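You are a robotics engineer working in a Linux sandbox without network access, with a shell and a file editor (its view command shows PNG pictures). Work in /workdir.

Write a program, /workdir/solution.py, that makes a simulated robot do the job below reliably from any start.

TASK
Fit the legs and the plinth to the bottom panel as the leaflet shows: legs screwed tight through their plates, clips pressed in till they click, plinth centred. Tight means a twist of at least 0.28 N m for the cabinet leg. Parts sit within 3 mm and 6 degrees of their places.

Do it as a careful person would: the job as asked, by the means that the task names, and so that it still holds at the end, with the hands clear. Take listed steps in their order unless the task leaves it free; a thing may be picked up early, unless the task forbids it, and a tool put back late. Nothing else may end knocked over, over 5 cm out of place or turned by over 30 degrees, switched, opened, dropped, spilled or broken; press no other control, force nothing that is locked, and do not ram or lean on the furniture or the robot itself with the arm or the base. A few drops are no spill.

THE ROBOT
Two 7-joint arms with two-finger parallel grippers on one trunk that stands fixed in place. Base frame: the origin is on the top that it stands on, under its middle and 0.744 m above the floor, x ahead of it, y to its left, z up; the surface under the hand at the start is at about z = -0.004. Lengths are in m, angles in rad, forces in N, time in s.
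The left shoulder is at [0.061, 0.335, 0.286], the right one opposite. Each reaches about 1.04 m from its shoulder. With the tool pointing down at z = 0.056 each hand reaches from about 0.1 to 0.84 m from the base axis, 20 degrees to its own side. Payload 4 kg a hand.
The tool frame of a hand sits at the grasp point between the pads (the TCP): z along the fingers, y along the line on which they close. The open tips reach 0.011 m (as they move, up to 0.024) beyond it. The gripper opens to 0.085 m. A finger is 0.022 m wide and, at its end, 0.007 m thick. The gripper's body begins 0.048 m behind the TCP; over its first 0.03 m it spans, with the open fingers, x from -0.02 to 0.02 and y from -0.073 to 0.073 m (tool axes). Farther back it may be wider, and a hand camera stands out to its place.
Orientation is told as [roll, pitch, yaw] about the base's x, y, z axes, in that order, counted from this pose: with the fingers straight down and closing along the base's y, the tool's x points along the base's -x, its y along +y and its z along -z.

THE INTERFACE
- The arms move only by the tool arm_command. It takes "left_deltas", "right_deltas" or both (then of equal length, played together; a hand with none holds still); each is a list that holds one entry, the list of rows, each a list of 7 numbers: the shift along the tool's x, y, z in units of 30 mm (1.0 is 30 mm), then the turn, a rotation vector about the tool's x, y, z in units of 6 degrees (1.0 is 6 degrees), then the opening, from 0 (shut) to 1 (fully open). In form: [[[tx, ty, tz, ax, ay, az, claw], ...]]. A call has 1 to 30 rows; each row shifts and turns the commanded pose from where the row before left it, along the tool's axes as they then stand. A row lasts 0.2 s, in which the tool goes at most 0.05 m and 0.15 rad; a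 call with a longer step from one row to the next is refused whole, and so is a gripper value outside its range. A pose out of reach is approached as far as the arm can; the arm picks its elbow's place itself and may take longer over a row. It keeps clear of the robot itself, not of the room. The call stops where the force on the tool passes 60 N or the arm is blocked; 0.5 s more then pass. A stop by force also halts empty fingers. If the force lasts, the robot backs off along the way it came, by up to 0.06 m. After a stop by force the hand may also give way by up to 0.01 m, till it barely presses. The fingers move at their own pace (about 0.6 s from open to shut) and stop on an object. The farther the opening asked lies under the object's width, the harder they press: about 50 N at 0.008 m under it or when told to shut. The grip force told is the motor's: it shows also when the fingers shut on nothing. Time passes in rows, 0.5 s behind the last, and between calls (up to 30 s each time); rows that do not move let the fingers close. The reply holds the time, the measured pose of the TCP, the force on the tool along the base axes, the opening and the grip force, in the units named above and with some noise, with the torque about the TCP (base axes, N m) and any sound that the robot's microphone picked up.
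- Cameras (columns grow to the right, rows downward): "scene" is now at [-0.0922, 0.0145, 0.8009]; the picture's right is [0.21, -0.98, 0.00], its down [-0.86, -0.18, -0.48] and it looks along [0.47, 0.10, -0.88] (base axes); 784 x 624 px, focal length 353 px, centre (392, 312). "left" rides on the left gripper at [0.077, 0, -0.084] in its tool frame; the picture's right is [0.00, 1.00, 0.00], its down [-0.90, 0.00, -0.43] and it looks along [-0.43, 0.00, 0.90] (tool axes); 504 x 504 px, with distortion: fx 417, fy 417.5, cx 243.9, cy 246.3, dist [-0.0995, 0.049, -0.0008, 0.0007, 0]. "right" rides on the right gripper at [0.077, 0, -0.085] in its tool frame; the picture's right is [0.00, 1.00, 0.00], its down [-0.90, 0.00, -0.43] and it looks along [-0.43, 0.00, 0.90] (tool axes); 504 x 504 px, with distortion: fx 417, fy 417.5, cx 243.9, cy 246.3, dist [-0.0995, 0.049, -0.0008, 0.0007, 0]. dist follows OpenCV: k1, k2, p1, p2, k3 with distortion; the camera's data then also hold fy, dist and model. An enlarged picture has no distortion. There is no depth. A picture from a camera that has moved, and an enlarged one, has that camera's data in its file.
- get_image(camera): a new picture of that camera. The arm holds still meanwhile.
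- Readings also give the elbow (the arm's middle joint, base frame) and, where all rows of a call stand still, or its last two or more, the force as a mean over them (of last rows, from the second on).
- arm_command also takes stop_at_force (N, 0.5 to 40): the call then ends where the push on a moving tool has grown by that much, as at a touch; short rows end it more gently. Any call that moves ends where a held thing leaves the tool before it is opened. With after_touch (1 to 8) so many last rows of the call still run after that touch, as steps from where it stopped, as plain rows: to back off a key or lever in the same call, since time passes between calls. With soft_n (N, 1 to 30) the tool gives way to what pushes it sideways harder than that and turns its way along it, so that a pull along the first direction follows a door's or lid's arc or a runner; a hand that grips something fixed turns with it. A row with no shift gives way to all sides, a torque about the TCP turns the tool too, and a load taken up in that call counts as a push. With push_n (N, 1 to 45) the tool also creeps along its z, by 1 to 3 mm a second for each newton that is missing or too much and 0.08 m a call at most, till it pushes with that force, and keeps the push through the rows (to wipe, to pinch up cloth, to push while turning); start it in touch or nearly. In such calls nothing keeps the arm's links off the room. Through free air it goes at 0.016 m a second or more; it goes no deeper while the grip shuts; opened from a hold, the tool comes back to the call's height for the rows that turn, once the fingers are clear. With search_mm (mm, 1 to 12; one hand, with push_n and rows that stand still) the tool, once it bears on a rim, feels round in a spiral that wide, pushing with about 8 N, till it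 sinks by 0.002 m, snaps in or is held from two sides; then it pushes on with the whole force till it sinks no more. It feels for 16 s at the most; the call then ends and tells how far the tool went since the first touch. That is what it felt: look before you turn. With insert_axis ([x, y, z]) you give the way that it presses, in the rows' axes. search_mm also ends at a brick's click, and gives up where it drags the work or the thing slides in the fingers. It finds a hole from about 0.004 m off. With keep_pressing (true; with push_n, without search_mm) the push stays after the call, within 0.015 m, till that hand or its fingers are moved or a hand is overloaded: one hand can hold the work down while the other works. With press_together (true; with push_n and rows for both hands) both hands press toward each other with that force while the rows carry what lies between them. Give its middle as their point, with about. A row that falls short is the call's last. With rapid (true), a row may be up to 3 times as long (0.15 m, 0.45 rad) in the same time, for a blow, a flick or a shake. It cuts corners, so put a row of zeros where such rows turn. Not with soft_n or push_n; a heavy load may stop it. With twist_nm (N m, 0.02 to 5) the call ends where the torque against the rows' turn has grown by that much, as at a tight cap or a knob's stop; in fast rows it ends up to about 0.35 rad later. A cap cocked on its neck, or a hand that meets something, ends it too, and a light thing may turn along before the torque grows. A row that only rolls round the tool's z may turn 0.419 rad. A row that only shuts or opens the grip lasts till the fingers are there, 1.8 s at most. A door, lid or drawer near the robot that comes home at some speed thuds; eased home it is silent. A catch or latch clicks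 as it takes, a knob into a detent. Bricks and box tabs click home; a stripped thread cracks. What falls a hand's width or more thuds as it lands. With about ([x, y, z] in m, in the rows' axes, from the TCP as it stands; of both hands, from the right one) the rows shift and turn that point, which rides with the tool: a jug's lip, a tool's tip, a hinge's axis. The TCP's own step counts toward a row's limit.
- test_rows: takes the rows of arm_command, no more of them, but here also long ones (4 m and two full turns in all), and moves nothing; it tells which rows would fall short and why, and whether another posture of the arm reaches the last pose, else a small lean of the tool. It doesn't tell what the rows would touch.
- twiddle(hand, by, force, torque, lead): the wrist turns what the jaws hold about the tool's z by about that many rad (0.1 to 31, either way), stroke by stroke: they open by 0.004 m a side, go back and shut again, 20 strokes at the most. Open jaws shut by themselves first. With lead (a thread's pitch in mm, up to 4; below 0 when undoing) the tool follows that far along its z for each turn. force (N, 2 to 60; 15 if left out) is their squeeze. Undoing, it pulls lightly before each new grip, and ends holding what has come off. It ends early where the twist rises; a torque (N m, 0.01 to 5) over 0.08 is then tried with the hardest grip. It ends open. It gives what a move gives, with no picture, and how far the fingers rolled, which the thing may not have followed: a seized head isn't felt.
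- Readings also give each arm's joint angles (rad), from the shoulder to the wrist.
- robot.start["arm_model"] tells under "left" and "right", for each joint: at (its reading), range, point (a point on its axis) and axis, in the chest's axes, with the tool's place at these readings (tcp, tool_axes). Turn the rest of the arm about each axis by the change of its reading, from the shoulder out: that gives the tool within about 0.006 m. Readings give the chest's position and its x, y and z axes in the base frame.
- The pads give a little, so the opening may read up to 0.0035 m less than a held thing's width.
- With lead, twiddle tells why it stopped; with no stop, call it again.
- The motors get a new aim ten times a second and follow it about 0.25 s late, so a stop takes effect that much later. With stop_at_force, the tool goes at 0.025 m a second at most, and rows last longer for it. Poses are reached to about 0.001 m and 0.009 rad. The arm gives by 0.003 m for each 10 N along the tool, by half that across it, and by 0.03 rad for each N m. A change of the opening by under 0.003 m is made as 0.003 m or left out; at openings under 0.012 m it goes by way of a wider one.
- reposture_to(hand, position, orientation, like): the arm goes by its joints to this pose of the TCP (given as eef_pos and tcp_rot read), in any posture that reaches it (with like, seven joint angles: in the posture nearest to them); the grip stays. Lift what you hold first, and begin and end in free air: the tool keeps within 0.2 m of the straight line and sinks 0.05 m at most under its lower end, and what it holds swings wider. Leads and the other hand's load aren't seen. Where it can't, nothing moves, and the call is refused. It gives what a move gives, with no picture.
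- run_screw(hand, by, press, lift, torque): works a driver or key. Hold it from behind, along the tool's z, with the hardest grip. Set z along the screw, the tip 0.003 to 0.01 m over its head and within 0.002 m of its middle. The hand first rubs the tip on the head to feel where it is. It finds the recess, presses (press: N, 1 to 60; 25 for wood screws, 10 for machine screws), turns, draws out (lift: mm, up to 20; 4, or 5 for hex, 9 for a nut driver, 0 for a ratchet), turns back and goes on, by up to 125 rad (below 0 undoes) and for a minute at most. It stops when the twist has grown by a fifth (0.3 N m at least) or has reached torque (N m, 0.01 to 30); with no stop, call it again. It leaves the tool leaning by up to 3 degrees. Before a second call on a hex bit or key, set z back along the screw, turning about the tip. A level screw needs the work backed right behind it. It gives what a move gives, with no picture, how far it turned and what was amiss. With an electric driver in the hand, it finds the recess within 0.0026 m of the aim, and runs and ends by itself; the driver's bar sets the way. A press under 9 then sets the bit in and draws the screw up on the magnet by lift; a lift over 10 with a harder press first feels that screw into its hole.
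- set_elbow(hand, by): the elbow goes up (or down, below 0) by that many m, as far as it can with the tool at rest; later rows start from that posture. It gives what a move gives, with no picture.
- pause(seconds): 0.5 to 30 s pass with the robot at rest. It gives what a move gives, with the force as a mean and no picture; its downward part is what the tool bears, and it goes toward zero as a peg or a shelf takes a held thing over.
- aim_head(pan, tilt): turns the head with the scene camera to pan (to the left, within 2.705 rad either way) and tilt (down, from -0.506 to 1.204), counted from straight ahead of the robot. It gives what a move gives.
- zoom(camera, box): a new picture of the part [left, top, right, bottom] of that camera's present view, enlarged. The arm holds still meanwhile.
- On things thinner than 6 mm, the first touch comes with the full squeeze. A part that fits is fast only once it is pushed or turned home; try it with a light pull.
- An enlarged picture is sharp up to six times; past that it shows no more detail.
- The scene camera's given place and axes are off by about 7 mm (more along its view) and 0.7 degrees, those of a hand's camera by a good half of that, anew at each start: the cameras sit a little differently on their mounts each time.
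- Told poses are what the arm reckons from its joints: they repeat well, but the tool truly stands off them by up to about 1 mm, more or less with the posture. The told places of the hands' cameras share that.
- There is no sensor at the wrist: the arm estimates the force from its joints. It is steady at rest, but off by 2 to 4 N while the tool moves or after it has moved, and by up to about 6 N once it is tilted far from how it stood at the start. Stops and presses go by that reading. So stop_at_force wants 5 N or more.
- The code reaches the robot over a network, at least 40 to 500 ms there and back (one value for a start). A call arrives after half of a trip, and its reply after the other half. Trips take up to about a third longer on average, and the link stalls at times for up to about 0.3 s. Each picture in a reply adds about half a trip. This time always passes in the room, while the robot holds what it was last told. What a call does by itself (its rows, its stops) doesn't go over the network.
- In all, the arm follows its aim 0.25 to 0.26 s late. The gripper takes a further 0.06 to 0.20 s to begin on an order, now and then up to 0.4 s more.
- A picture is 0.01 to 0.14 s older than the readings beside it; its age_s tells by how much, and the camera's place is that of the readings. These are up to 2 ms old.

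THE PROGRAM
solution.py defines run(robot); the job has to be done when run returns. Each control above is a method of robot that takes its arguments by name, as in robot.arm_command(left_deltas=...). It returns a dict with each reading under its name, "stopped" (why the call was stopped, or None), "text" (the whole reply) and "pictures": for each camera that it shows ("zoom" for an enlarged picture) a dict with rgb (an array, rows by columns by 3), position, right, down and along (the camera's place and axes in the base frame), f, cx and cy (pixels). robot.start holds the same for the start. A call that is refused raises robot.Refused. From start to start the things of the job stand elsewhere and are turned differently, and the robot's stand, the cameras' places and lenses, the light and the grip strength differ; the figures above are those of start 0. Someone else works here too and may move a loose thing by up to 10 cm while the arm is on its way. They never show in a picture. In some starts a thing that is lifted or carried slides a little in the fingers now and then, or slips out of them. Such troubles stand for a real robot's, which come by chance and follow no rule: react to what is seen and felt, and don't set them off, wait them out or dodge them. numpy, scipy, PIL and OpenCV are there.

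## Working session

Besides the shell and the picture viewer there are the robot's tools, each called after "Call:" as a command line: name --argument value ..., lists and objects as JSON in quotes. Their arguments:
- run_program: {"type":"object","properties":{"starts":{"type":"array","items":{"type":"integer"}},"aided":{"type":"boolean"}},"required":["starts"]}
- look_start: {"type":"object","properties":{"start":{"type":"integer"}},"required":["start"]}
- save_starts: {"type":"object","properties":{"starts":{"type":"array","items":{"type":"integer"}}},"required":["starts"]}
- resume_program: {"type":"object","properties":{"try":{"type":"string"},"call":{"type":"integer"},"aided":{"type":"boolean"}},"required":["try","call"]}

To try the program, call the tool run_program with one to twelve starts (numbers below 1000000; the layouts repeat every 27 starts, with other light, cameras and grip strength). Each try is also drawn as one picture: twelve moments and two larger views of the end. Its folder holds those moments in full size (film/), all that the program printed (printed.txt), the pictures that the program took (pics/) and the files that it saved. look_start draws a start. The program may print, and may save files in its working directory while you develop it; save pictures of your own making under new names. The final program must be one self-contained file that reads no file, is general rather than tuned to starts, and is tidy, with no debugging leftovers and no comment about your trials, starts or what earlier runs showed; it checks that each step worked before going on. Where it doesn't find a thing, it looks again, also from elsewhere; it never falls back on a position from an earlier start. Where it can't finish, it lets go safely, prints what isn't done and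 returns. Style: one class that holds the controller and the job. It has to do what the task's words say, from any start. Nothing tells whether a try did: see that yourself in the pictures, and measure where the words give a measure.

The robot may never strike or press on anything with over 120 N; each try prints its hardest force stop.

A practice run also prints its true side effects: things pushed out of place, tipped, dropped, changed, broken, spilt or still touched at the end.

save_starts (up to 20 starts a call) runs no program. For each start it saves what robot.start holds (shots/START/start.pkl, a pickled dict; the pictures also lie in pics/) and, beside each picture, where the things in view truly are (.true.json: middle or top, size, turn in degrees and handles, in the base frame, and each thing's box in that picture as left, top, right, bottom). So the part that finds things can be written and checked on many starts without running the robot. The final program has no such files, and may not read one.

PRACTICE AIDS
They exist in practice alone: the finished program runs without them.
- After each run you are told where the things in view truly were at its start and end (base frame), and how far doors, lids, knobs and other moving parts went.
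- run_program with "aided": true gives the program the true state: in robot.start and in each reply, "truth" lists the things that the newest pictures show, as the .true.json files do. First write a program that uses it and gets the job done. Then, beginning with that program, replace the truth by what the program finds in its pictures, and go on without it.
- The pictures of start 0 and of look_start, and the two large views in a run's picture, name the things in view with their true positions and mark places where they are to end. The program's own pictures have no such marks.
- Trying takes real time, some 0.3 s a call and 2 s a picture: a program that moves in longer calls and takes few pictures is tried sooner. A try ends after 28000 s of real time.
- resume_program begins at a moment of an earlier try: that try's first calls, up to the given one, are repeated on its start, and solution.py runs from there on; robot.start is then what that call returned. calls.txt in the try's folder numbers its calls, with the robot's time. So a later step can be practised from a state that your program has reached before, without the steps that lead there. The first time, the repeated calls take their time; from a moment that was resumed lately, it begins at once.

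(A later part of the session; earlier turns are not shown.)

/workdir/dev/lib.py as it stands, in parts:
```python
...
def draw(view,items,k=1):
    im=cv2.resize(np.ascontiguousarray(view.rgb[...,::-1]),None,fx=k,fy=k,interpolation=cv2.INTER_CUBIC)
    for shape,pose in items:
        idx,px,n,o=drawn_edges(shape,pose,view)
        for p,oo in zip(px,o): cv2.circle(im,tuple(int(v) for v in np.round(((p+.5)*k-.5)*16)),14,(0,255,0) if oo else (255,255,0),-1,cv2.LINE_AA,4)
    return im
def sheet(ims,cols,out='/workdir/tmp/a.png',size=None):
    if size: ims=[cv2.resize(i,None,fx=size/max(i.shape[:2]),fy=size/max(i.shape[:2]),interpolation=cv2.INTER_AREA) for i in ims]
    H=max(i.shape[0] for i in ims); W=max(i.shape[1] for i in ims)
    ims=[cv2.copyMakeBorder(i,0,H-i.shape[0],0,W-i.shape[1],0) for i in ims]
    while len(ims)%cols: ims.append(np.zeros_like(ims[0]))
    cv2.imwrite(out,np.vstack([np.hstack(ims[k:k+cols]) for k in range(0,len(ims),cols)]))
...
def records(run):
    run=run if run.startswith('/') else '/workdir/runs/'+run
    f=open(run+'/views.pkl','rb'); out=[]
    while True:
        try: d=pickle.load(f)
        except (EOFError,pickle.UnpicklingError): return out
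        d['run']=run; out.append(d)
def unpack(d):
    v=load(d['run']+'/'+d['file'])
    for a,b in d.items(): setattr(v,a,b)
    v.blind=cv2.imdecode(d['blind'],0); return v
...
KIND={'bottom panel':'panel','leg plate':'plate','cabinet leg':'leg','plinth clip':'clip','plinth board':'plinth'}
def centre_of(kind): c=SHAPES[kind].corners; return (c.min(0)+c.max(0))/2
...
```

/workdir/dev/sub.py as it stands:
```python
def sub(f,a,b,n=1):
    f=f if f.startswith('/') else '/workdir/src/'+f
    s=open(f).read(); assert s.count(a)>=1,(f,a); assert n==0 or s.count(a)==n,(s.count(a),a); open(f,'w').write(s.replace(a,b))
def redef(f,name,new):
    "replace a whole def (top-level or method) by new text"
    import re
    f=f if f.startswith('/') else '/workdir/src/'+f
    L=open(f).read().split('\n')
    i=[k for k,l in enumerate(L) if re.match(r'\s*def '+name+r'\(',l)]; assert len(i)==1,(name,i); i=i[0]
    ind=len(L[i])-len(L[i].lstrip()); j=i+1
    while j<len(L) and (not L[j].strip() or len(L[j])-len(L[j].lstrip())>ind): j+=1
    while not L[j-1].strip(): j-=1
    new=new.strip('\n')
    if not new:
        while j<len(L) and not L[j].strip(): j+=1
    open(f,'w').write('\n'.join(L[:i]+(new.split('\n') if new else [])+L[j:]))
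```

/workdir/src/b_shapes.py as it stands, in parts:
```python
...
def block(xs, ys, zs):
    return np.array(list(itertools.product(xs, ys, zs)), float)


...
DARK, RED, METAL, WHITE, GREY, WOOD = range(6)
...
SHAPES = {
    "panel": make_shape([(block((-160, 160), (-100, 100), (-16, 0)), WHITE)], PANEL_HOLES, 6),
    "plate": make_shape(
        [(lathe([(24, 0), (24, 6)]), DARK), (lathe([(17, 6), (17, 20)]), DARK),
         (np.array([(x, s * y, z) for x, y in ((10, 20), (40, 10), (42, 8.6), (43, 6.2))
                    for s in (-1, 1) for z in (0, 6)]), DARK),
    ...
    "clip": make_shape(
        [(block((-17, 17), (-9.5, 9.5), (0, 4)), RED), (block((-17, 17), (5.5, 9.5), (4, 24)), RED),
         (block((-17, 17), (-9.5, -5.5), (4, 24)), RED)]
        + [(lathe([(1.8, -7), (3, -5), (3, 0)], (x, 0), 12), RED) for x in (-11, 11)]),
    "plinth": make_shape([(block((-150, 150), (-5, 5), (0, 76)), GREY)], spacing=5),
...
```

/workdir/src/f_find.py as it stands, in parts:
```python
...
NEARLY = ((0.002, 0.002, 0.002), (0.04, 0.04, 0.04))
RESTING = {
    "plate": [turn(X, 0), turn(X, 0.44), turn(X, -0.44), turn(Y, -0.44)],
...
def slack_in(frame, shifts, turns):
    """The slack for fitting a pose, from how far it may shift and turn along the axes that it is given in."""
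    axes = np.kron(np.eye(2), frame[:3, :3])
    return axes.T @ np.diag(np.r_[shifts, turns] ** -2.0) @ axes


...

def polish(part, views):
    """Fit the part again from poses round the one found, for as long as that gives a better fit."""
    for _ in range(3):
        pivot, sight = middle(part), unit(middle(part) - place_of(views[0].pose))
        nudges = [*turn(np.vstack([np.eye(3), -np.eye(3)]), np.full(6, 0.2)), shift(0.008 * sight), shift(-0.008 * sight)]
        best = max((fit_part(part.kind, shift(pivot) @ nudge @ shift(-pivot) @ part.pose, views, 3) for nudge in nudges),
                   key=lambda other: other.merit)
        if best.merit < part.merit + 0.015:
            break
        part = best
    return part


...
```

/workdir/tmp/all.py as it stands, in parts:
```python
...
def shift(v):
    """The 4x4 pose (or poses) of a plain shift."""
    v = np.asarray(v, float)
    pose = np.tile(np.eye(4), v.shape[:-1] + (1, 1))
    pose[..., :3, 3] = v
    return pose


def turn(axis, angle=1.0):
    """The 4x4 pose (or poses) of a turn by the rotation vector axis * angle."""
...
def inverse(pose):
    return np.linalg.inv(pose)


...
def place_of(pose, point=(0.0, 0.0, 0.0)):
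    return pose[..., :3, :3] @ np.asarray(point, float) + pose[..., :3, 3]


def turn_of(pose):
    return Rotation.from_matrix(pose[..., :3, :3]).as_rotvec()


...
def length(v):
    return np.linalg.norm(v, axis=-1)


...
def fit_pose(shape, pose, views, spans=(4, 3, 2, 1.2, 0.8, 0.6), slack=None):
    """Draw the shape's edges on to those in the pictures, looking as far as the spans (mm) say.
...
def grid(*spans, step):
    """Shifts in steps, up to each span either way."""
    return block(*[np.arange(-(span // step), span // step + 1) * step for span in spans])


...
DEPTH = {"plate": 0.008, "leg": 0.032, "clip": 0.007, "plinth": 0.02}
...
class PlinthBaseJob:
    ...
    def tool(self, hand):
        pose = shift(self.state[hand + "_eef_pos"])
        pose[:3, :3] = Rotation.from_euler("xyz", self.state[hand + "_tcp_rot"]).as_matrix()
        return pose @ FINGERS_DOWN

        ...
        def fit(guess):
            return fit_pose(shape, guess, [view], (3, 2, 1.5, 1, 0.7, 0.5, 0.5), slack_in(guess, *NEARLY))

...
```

```bash
cd /workdir && for s in 2 9 12 23; do grep "^stroke\|^twist" runs/020_start$s/trace.txt | awk '/^twist/{printf "\n%s %s tilt %s: ",$3,$4,$9} /^stroke/{if($3>0)printf "%.2f/%d ",$2,$3}'; done; echo; grep -h "^off" runs/020*/trace.txt | awk '{print $4}' | tr -d ')' | tr '\n' ' '; grep -ho "'heard': [^,}]*" runs/020*/trace.txt | sort | uniq -c; grep -h "^review" runs/020*/trace.txt | awk '{print substr($2,1,1) $NF}' | tr '\n' ' ';  grep -h "^panel" runs/020*/trace.txt | awk '{print $NF}' | tr '\n' ' '
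```

```text
left 1.2 tilt 0.0: 
left 1.2 tilt 0.0: 
right 1.2 tilt -10.0: 19.12/1 19.54/2 
right 1.2 tilt 30.0: 
left 1.2 tilt 0.0: 18.81/1 19.31/2 
left 1.2 tilt 0.0: 18.97/1 19.21/2 
right 0.8 tilt -20.0: 
right 0.8 tilt -20.0: 18.88/1 19.13/2 
left 1.2 tilt 0.0: 
right 1.2 tilt 0.0: 
left 1.2 tilt 0.0: 
right 1.2 tilt 0.0: 19.02/1 19.12/2 
left 1.2 tilt 0.0: 
right 1.2 tilt 0.0: 18.89/1 19.24/2 
left 1.2 tilt 0.0: 19.09/1 19.17/2 
left 1.2 tilt 0.0: 18.91/1 18.99/2 
right 1.2 tilt 0.0: 
right 1.2 tilt 0.0: 
left 1.2 tilt 0.0: 
left 1.2 tilt 0.0: 19.03/1 19.14/2 
right 1.2 tilt 0.0: 
right 1.2 tilt -10.0: 
left 1.2 tilt 0.0: 19.06/1 19.13/2 
right 1.2 tilt 0.0: 18.89/1 19.02/2 
right 1.2 tilt -10.0: 18.98/1 19.09/2 
left 1.2 tilt 0.0: 
left 1.2 tilt 0.0: 
right 1.2 tilt 0.0: 19.05/1 19.17/2 
right 1.2 tilt 0.0: 
left 1.2 tilt 0.0: 18.96/1 19.05/2 
left 1.2 tilt 0.0: 19.02/1 19.21/2 
right 1.2 tilt 0.0: 18.96/1 19.02/2 
-1.5 -1.4 -1.2 -1.4 2.5 2.5 2.4 2.4 -1.9 -0.8 -0.8 -0.6 -0.6 3.1 2.9 31.4 2.8 3.0 -1.3 5.6 5.5 5.5 5.7 5.6 5.7 5.7 5.7 6.1 6.2 6.2 6.2 6.0 5.7 4.4 -0.3 -1.7 -0.9 -0.6 -1.0 3.2 31.0 2.8 3.0 2.7 -0.3 -0.6 -1.7 -0.4 -0.4 2.7 2.3 3.4 28.1 30.0 4.0 7.8 7.7 7.5 7.7 7.5 7.7 7.4 4.0 9.2 9.9 11.1 10.5 10.8 10.7 6.3 0.4       1 'heard': 'thud'
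p0.53 p0.55 p0.58 p0.59 l0.56 l0.59 l0.49 l0.50 p0.73 p0.70 p0.69 p0.73 l0.57 l0.62 l0.57 l0.64 c0.67 c0.68 p0.54 p0.54 p0.62 p0.63 l0.59 l0.54 l0.58 l0.59 p0.51 p0.54 p0.55 p0.50 l0.51 l0.50 l0.53 l0.49 0.75 0.89 0.86 0.72 0.71 0.87 0.98 0.97 0.97 0.86 0.86 0.86 0.83 0.83 0.68 0.78 0.84 0.62 0.68 0.42 0.72 0.01 0.02 0.58 0.72 0.84 0.99 0.73 0.95 0.89 0.85 0.99 0.98 0.99 0.83 0.83 0.88 0.49 0.89 0.63 0.57 0.86 0.35 0.86 0.54 0.68 0.75 0.96 0.78 0.87 0.80 0.69 0.97 0.88 0.97 0.99 0.62 0.84 0.88 0.87 0.88 0.62 0.84 0.73 0.55 0.67 0.78 0.71 0.74 0.85 0.67 0.92 0.83 0.73 0.94 0.78 0.93 0.83 0.84 0.80 0.83 0.60 0.81 0.53 0.70 0.55 0.56 0.57 
```

```bash
cd /workdir && cat > tmp/ed.py <<'E'
exec(open('/workdir/dev/sub.py').read())
sub('b_shapes.py','''        [(block((-17, 17), (-9.5, 9.5), (0, 4)), RED), (block((-17, 17), (5.5, 9.5), (4, 24)), RED),
         (block((-17, 17), (-9.5, -5.5), (4, 24)), RED)]
''','''        [(block((-16.9, 16.9), ys, zs), RED)
         for ys, zs in (((-9.35, 9.35), (0.15, 4)), ((5.65, 9.35), (4, 23.85)), ((-9.35, -5.65), (4, 23.85)))]
''')
sub('f_find.py','''def polish(part, views):''','''def refit(kind, guesses, views, slack):
    """The best fit to close views from any of the guesses, and the share of the edges that it explains."""
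    shape = SHAPES[kind]
    pose, share = max((fit_pose(shape, guess, views, (3, 2, 1.5, 1.5), slack_in(guess, *slack)) for guess in guesses),
                      key=lambda fit: fit[1])
    return fit_pose(shape, pose, views, (1, 0.7, 0.6, 0.6), slack_in(pose, *slack))[0], share


def polish(part, views):''')
E
python3 tmp/ed.py; cat > dev/t20.py <<'E'
exec(open('dev/lib.py').read())
log=lambda *a:None
NAME={v:k for k,v in KIND.items()}; ims=[]
for run in ('020_start2','020_start9','020_start12','020_start23'):
    R=records(run)
    for a,d in zip(R,R[1:]):
        if d['why']!='see_held' or a['why']!='reach_for': continue
        h=d['held'][d['camera']]; k=h['kind']
        if k!=sys.argv[1]: continue
        v=unpack(d); t0=time.time()
        G=v.tool@shift(np.outer([0,1,-1,2,-2],[0.002,0,0.0017]))@h['pose']
        T,s=refit(k,G,[v],NEARLY); c=place_of(T,centre_of(k))
        tr=min([np.array(x['centre']) for x in d['truth'] if x['name']==NAME[k]] or [c+1],key=lambda x:length(x-c))
        print(run[9:],d['n'],k,'%.2f'%s,'%.1fs'%(time.time()-t0),'move',(place_of(inverse(v.tool)@T)*1e3-place_of(h['pose'])*1e3).round(1),np.degrees(turn_of(inverse(v.tool)@T@inverse(h['pose']))).round(1),'err cam',((c-tr)@v.pose[:3,:3]*1e3).round(1))
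        ims.append(draw(v,[(SHAPES[k],T)]))
sheet(ims[:12],4,size=350)
E
python3 dev/t20.py clip
```

```text
2 243 clip 0.81 0.0s move [-0.2 -0.1  1.9] [-0.1 -0.8  0.2] err cam [0.1 0.8 0.8]
2 253 clip 0.77 0.1s move [0.5 0.2 1.1] [-1.4  0.3  0.2] err cam [-1.2  0.6 -0.8]
2 262 clip 0.82 0.0s move [-0.8 -0.   1.9] [-0.7  0.4  0.6] err cam [ 0.2  0.1 -0.3]
2 268 clip 0.78 0.0s move [-3.1  0.1  1.1] [-0.1  0.2  0.3] err cam [-0.6 -0.4 -0.8]
2 304 clip 0.92 0.0s move [-2.8  0.1 -0.5] [-0.2  0.7  0. ] err cam [-1.  -0.7 -0.1]
9 202 clip 0.74 0.0s move [-1.4 -0.   1.3] [-0.  -0.2 -0. ] err cam [-0.6 -0.1  1.6]
9 208 clip 0.83 0.1s move [-0.4 -0.   1.1] [ 0.2  1.6 -0.2] err cam [-0.1  0.2  0.4]
9 214 clip 0.82 0.0s move [0.2 0.  0.5] [-0.2 -0.1  0.3] err cam [ 1.  -0.4 -0.1]
9 220 clip 0.82 0.1s move [-1.5  0.   1.1] [0.  0.7 0.3] err cam [ 0.5 -0.1  0.3]
9 226 clip 0.61 0.0s move [-2.9  0.2  1.3] [-0.2 -0.3  0.3] err cam [ 0.3 -0.1 -0.2]
9 262 clip 0.83 0.0s move [-1.1  0.1  1.2] [-0.2  0.8  0.7] err cam [ 0.3 -0.1  0.1]
9 268 clip 0.75 0.1s move [-1.1  0.2  2. ] [-0.3  0.7  0.2] err cam [-0.2 -0.1  0. ]
9 279 clip 0.84 0.1s move [-1. -0.  1.] [0.1 1.  0.4] err cam [-0.3  0.4  0.3]
9 285 clip 0.75 0.0s move [-2.4 -0.1  1.5] [0.4 0.3 0.5] err cam [ 0.1 -0.3  0.7]
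9 291 clip 0.73 0.1s move [-0.7 -0.2  2.3] [0.5 0.9 0.5] err cam [ 0.  -0.2  0.7]
9 297 clip 0.82 0.0s move [-1.7  0.1  1. ] [-0.2  0.7  0.2] err cam [ 0.  -0.4  0.7]
9 303 clip 0.81 0.1s move [-1.2 -0.2  1.3] [0.6 1.  0.3] err cam [-0.  -0.1  0.4]
12 164 clip 0.72 0.1s move [-0.1  0.1  2.2] [-0.4  0.4  0.1] err cam [-0.4 -0.  -1.4]
12 170 clip 0.86 0.1s move [ 0.9 -0.1 -0.7] [0.2 0.3 0. ] err cam [-0.   0.2  0.3]
12 185 clip 0.84 0.0s move [-0.3  0.1  0.7] [-1.2 -0.   1.1] err cam [0.4 1.1 0.3]
12 191 clip 0.47 0.1s move [-2.2 -0.1  1.5] [-0.   0.8  0.1] err cam [ 0.1 -0.6 -3.9]
23 173 clip 0.66 0.1s move [-0.5 -0.1  1.9] [0.1 1.9 0.1] err cam [ 0.5 -0.4 -0.3]
```

View /workdir/tmp/a.png

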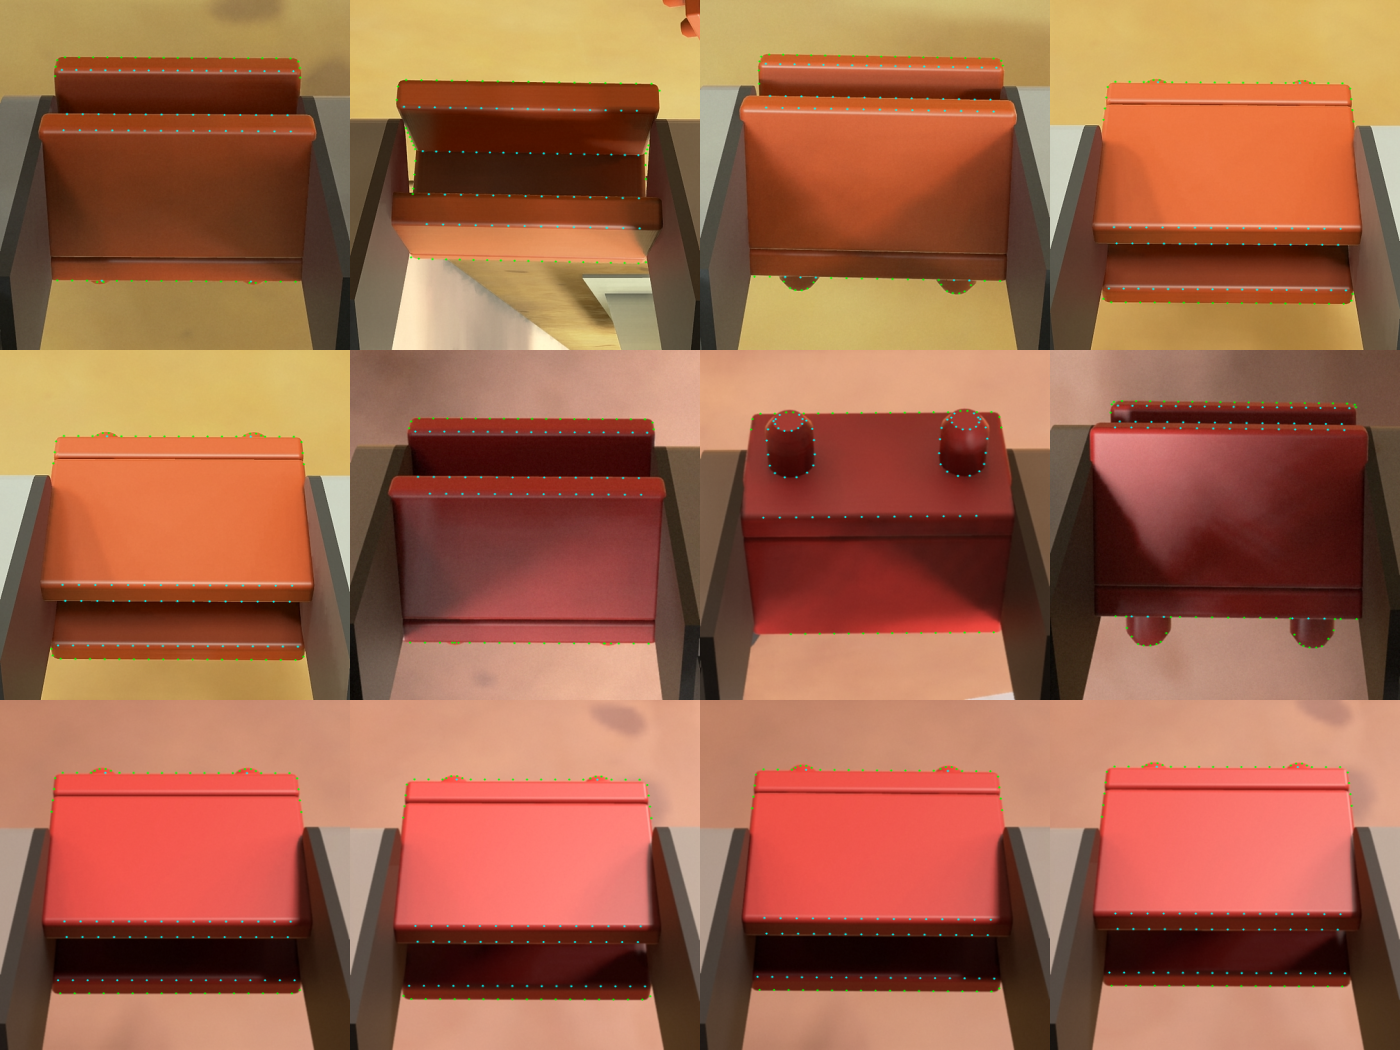

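```bash
cd /workdir && cat > tmp/ed.py <<'E'
exec(open('/workdir/dev/sub.py').read())
redef('f_find.py','refit','''
def refit(kind, pose, nudges, views, slack):
    """The best fit to close views, starting from the pose under each of the nudges; and its share of the edges."""
    def fit(guess, spans=(3, 2, 1.5, 1.5)):
        return fit_pose(SHAPES[kind], guess, views, spans, slack_in(guess, *slack))

    pose, share = fit(pose)
    for _ in range(3):
        best = max(map(fit, nudges @ pose), key=lambda found: found[1])
        if best[1] < share + 0.02:
            break
        pose, share = best
    return fit(pose, (1, 0.7, 0.6, 0.6))[0], share
''')
sub('f_find.py','RESTING = {','''SHOVES = shift(grid(0.0041, 0.0041, 0, step=0.004))
SLIPS = np.vstack([shift(grid(0.0061, 0, 0.0061, step=0.003)), turn(Y, [-0.5, -0.3, -0.12, 0.12, 0.3, 0.5])])
RESTING = {''')
E
python3 tmp/ed.py; cat > dev/t20.py <<'E'
exec(open('dev/lib.py').read())
log=lambda *a:None
NAME={v:k for k,v in KIND.items()}; ims=[]; rnd=np.random.default_rng(1)
for run in ('020_start2','020_start9','020_start12','020_start23'):
    R=records(run); n=0
    for a,d in zip(R,R[1:]):
        if a['why']!='see_held' or d['why']!='insert': continue
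        d=a; h=d['held'][d['camera']]; k=h['kind']
        if k!=sys.argv[1]: continue
        v=unpack(d); t0=time.time(); N=v.tool@SLIPS@inverse(v.tool)
        T,s=refit(k,v.tool@h['pose'],N,[v],NEARLY); c=place_of(T,centre_of(k)); t1=time.time()-t0
        tr=min([np.array(x['centre']) for x in d['truth'] if x['name']==NAME[k]] or [c+1],key=lambda x:length(x-c))
        tip=(0,0,-DEPTH[k]); o=''
        for i in range(4):
            T2,s2=refit(k,v.tool@shift(rnd.normal(0,0.005,3)*[1,0,1])@turn(Y,rnd.normal(0,0.15))@h['pose'],N,[v],NEARLY); o+=' %.1f/%.2f'%(length(place_of(T2,tip)-place_of(T,tip))*1e3,s2)
        print(run[9:],d['n'],'%.2f'%s,'%.1fs'%t1,'tip',(place_of(inverse(v.tool)@T,tip)*1e3-place_of(h['pose'],tip)*1e3).round(1),'err',((c-tr)@v.pose[:3,:3]*1e3).round(1),o)
        ims.append(draw(v,[(SHAPES[k],T)]))
sheet(ims[::2][:8],4,size=350,out='tmp/%s.png'%sys.argv[1])
E
python3 dev/t20.py leg & python3 dev/t20.py plate > tmp/o.txt; python3 dev/t20.py clip >> tmp/o.txt; wait; cat tmp/o.txt; python3 -c "
import cv2,numpy as np
cv2.imwrite('tmp/a.png',np.vstack([cv2.imread('tmp/leg.png'),cv2.imread('tmp/plate.png')]))"
```

```text
2 78 0.83 0.4s tip [ 0.3  0.1 -0.5] err [-0.4  0.4 -0.5]  1.5/0.74 1.1/0.78 1.5/0.77 0.0/0.85
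2 87 0.89 0.3s tip [ 0.1 -0.1  0.1] err [-0.9 -0.5  0.3]  0.0/0.88 0.0/0.89 9.6/0.45 1.8/0.52
2 96 0.70 0.3s tip [-0.2 -0.1  0.2] err [ 0.1 -0.4 -1.2]  0.0/0.70 0.1/0.68 9.5/0.41 1.6/0.65
2 183 0.73 0.2s tip [ 0.3 -0.3  0.2] err [-0.5  0.  -0.4]  6.1/0.46 7.7/0.41 0.0/0.74 0.9/0.61
9 78 0.76 0.3s tip [-0.  -0.1  0. ] err [ 0.8 -0.1 -0.3]  0.0/0.75 0.0/0.76 9.0/0.51 1.5/0.73
9 87 0.72 0.3s tip [-0.1 -0.   0.2] err [ 0.9 -0.3  0.5]  6.2/0.47 1.5/0.73 1.6/0.75 113.5/0.51
9 96 0.75 0.3s tip [ 0.   0.  -0.1] err [-0.2 -0.  -0.1]  0.0/0.75 3.3/0.63 0.1/0.74 0.0/0.75
9 141 0.86 0.5s tip [ 3.7  4.2 -6. ] err [ 0.4  0.1 -0.1]  0.1/0.89 0.3/0.84 4.1/0.57 2.8/0.38
12 75 0.85 0.3s tip [ 0.   0.1 -0.1] err [ 0.3  0.9 -0.9]  0.0/0.84 0.0/0.83 11.6/0.48 0.0/0.84
12 84 0.85 0.6s tip [-3.4  0.6  2.9] err [ 0.5  1.2 -0.6]  0.0/0.84 0.0/0.85 0.0/0.84 0.0/0.84
12 93 0.83 0.3s tip [0.1 0.1 0.1] err [-0.6  1.1  0.6]  0.0/0.83 0.0/0.82 0.0/0.83 2.8/0.63
12 102 0.79 0.6s tip [-0.7 -0.   0.8] err [0.1 0.9 0.4]  0.0/0.79 0.6/0.72 0.0/0.78 10.8/0.43
23 87 0.78 0.3s tip [0.  0.  0.1] err [0.2 1.2 0.5]  3.0/0.59 8.2/0.49 9.0/0.43 0.0/0.78
23 96 0.74 0.3s tip [-0.2 -0.1  0.2] err [ 0.8 -0.1  0.5]  1.5/0.77 0.0/0.74 0.0/0.72 0.0/0.72
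23 107 0.85 0.3s tip [-0.1 -0.   0.1] err [  452.9 -1316.  -1031.1]  0.1/0.65 0.0/0.85 0.0/0.85 4.9/0.57
23 122 0.72 0.3s tip [-0.1  0.1  0.2] err [-477.3  -55.2 1664.1]  1.5/0.77 14.4/0.48 0.0/0.73 2.4/0.59
2 39 0.88 0.4s tip [-0.1 -0.1  0.1] err [-0.1  0.9  0.1]  0.1/0.87 0.2/0.86 0.0/0.87 0.2/0.86
2 48 0.89 0.3s tip [-0.1 -0.   0.1] err [-0.7  1.3  0.3]  0.1/0.87 1.5/0.67 4.5/0.55 2.6/0.64
2 57 0.82 0.4s tip [-0.1 -0.   0.1] err [ 0.5 -0.2 -0.5]  0.1/0.78 1.2/0.78 1.2/0.54 0.0/0.79
2 66 0.70 0.3s tip [ 0.1  0.1 -0.4] err [-0.6  0.3 -1. ]  3.2/0.72 4.0/0.67 0.9/0.68 4.2/0.66
9 39 0.67 0.4s tip [-0.3 -0.2  0.3] err [0.3 0.5 0.7]  0.2/0.66 0.4/0.66 3.0/0.53 0.2/0.66
9 48 0.74 0.3s tip [-0.2  0.   0.5] err [0.9 0.2 2. ]  4.7/0.67 0.0/0.73 0.1/0.74 7.2/0.60
9 57 0.80 0.3s tip [0.1 0.  0. ] err [-0.4 -0.1  0.7]  0.0/0.80 2.9/0.55 1.7/0.69 0.1/0.81
9 66 0.86 0.3s tip [-0.2  0.1  0.2] err [ 0.5 -0.4  0.2]  0.0/0.86 0.3/0.82 4.5/0.53 3.1/0.51
12 36 0.88 0.3s tip [0.  0.  0.2] err [-0.7  0.5  0.2]  0.3/0.86 0.1/0.87 0.1/0.86 0.1/0.87
12 45 0.72 0.3s tip [-0.1 -0.1  0.2] err [-0.2  0.2 -0.3]  0.4/0.74 2.9/0.64 3.6/0.48 0.1/0.70
12 54 0.76 1.0s tip [-0.7  0.6  1.7] err [-0.2 -0.3  0.5]  0.5/0.74 0.8/0.76 0.0/0.76 0.4/0.70
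12 63 0.68 0.4s tip [-0.1 -0.   0.1] err [0.3 0.3 0.5]  2.2/0.58 8.8/0.48 0.0/0.61 4.2/0.50
23 42 0.84 0.3s tip [-0.1  0.1  0.2] err [ 619.4 1346.1  896.9]  1.1/0.70 1.7/0.68 0.2/0.84 2.1/0.60
23 51 0.77 0.3s tip [-0.1  0.   0.1] err [ 923.   168.4 1455.9]  2.1/0.75 1.9/0.76 0.1/0.77 0.1/0.77
23 60 0.81 0.3s tip [ 0.  -0.  -0.1] err [1263.4 -991.   649.5]  0.1/0.80 0.1/0.81 0.1/0.79 1.7/0.69
23 69 0.90 0.3s tip [-0.  -0.   0.2] err [ -628.6 -1425.7   756.6]  0.8/0.68 11.8/0.47 0.1/0.89 0.1/0.89
2 254 0.87 0.3s tip [ 0.1  0.1 -0.5] err [ 0.1  0.9 -0.6]  0.5/0.86 0.6/0.82 1.1/0.86 4.9/0.66
2 269 0.93 0.6s tip [-3.5  0.3  1. ] err [-0.9  0.8 -0.3]  0.1/0.94 0.1/0.94 24.5/0.99 2.5/0.78
2 305 0.95 0.8s tip [-2.7  0.4 -0.5] err [-0.4  0.2 -0.3]  3.4/0.64 0.0/0.94 2.8/0.81 2.5/0.72
9 227 0.92 0.9s tip [-2.6  0.5  2.5] err [0.2 0.4 0.2]  3.0/0.84 3.2/0.84 0.3/0.92 3.0/0.76
9 269 0.90 0.3s tip [-0.5  0.   0.4] err [0.5 0.7 0.7]  0.1/0.92 0.1/0.90 2.1/0.65 0.2/0.91
12 171 0.73 0.3s tip [-0.7 -0.2  0.6] err [-0.5  0.6  1.8]  13.3/0.63 1.7/0.81 1.4/0.78 22.4/0.69
12 192 0.82 0.8s tip [-4.3 -0.   5. ] err [-0.3  0.  -0.4]  1.9/0.74 3.5/0.85 12.0/0.84 12.5/0.95
23 174 0.95 0.3s tip [-0.5 -0.1  0.8] err [-1361.9  -587.    894.8]  0.0/0.96 1.9/0.81 2.4/0.79 2.2/0.80
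```

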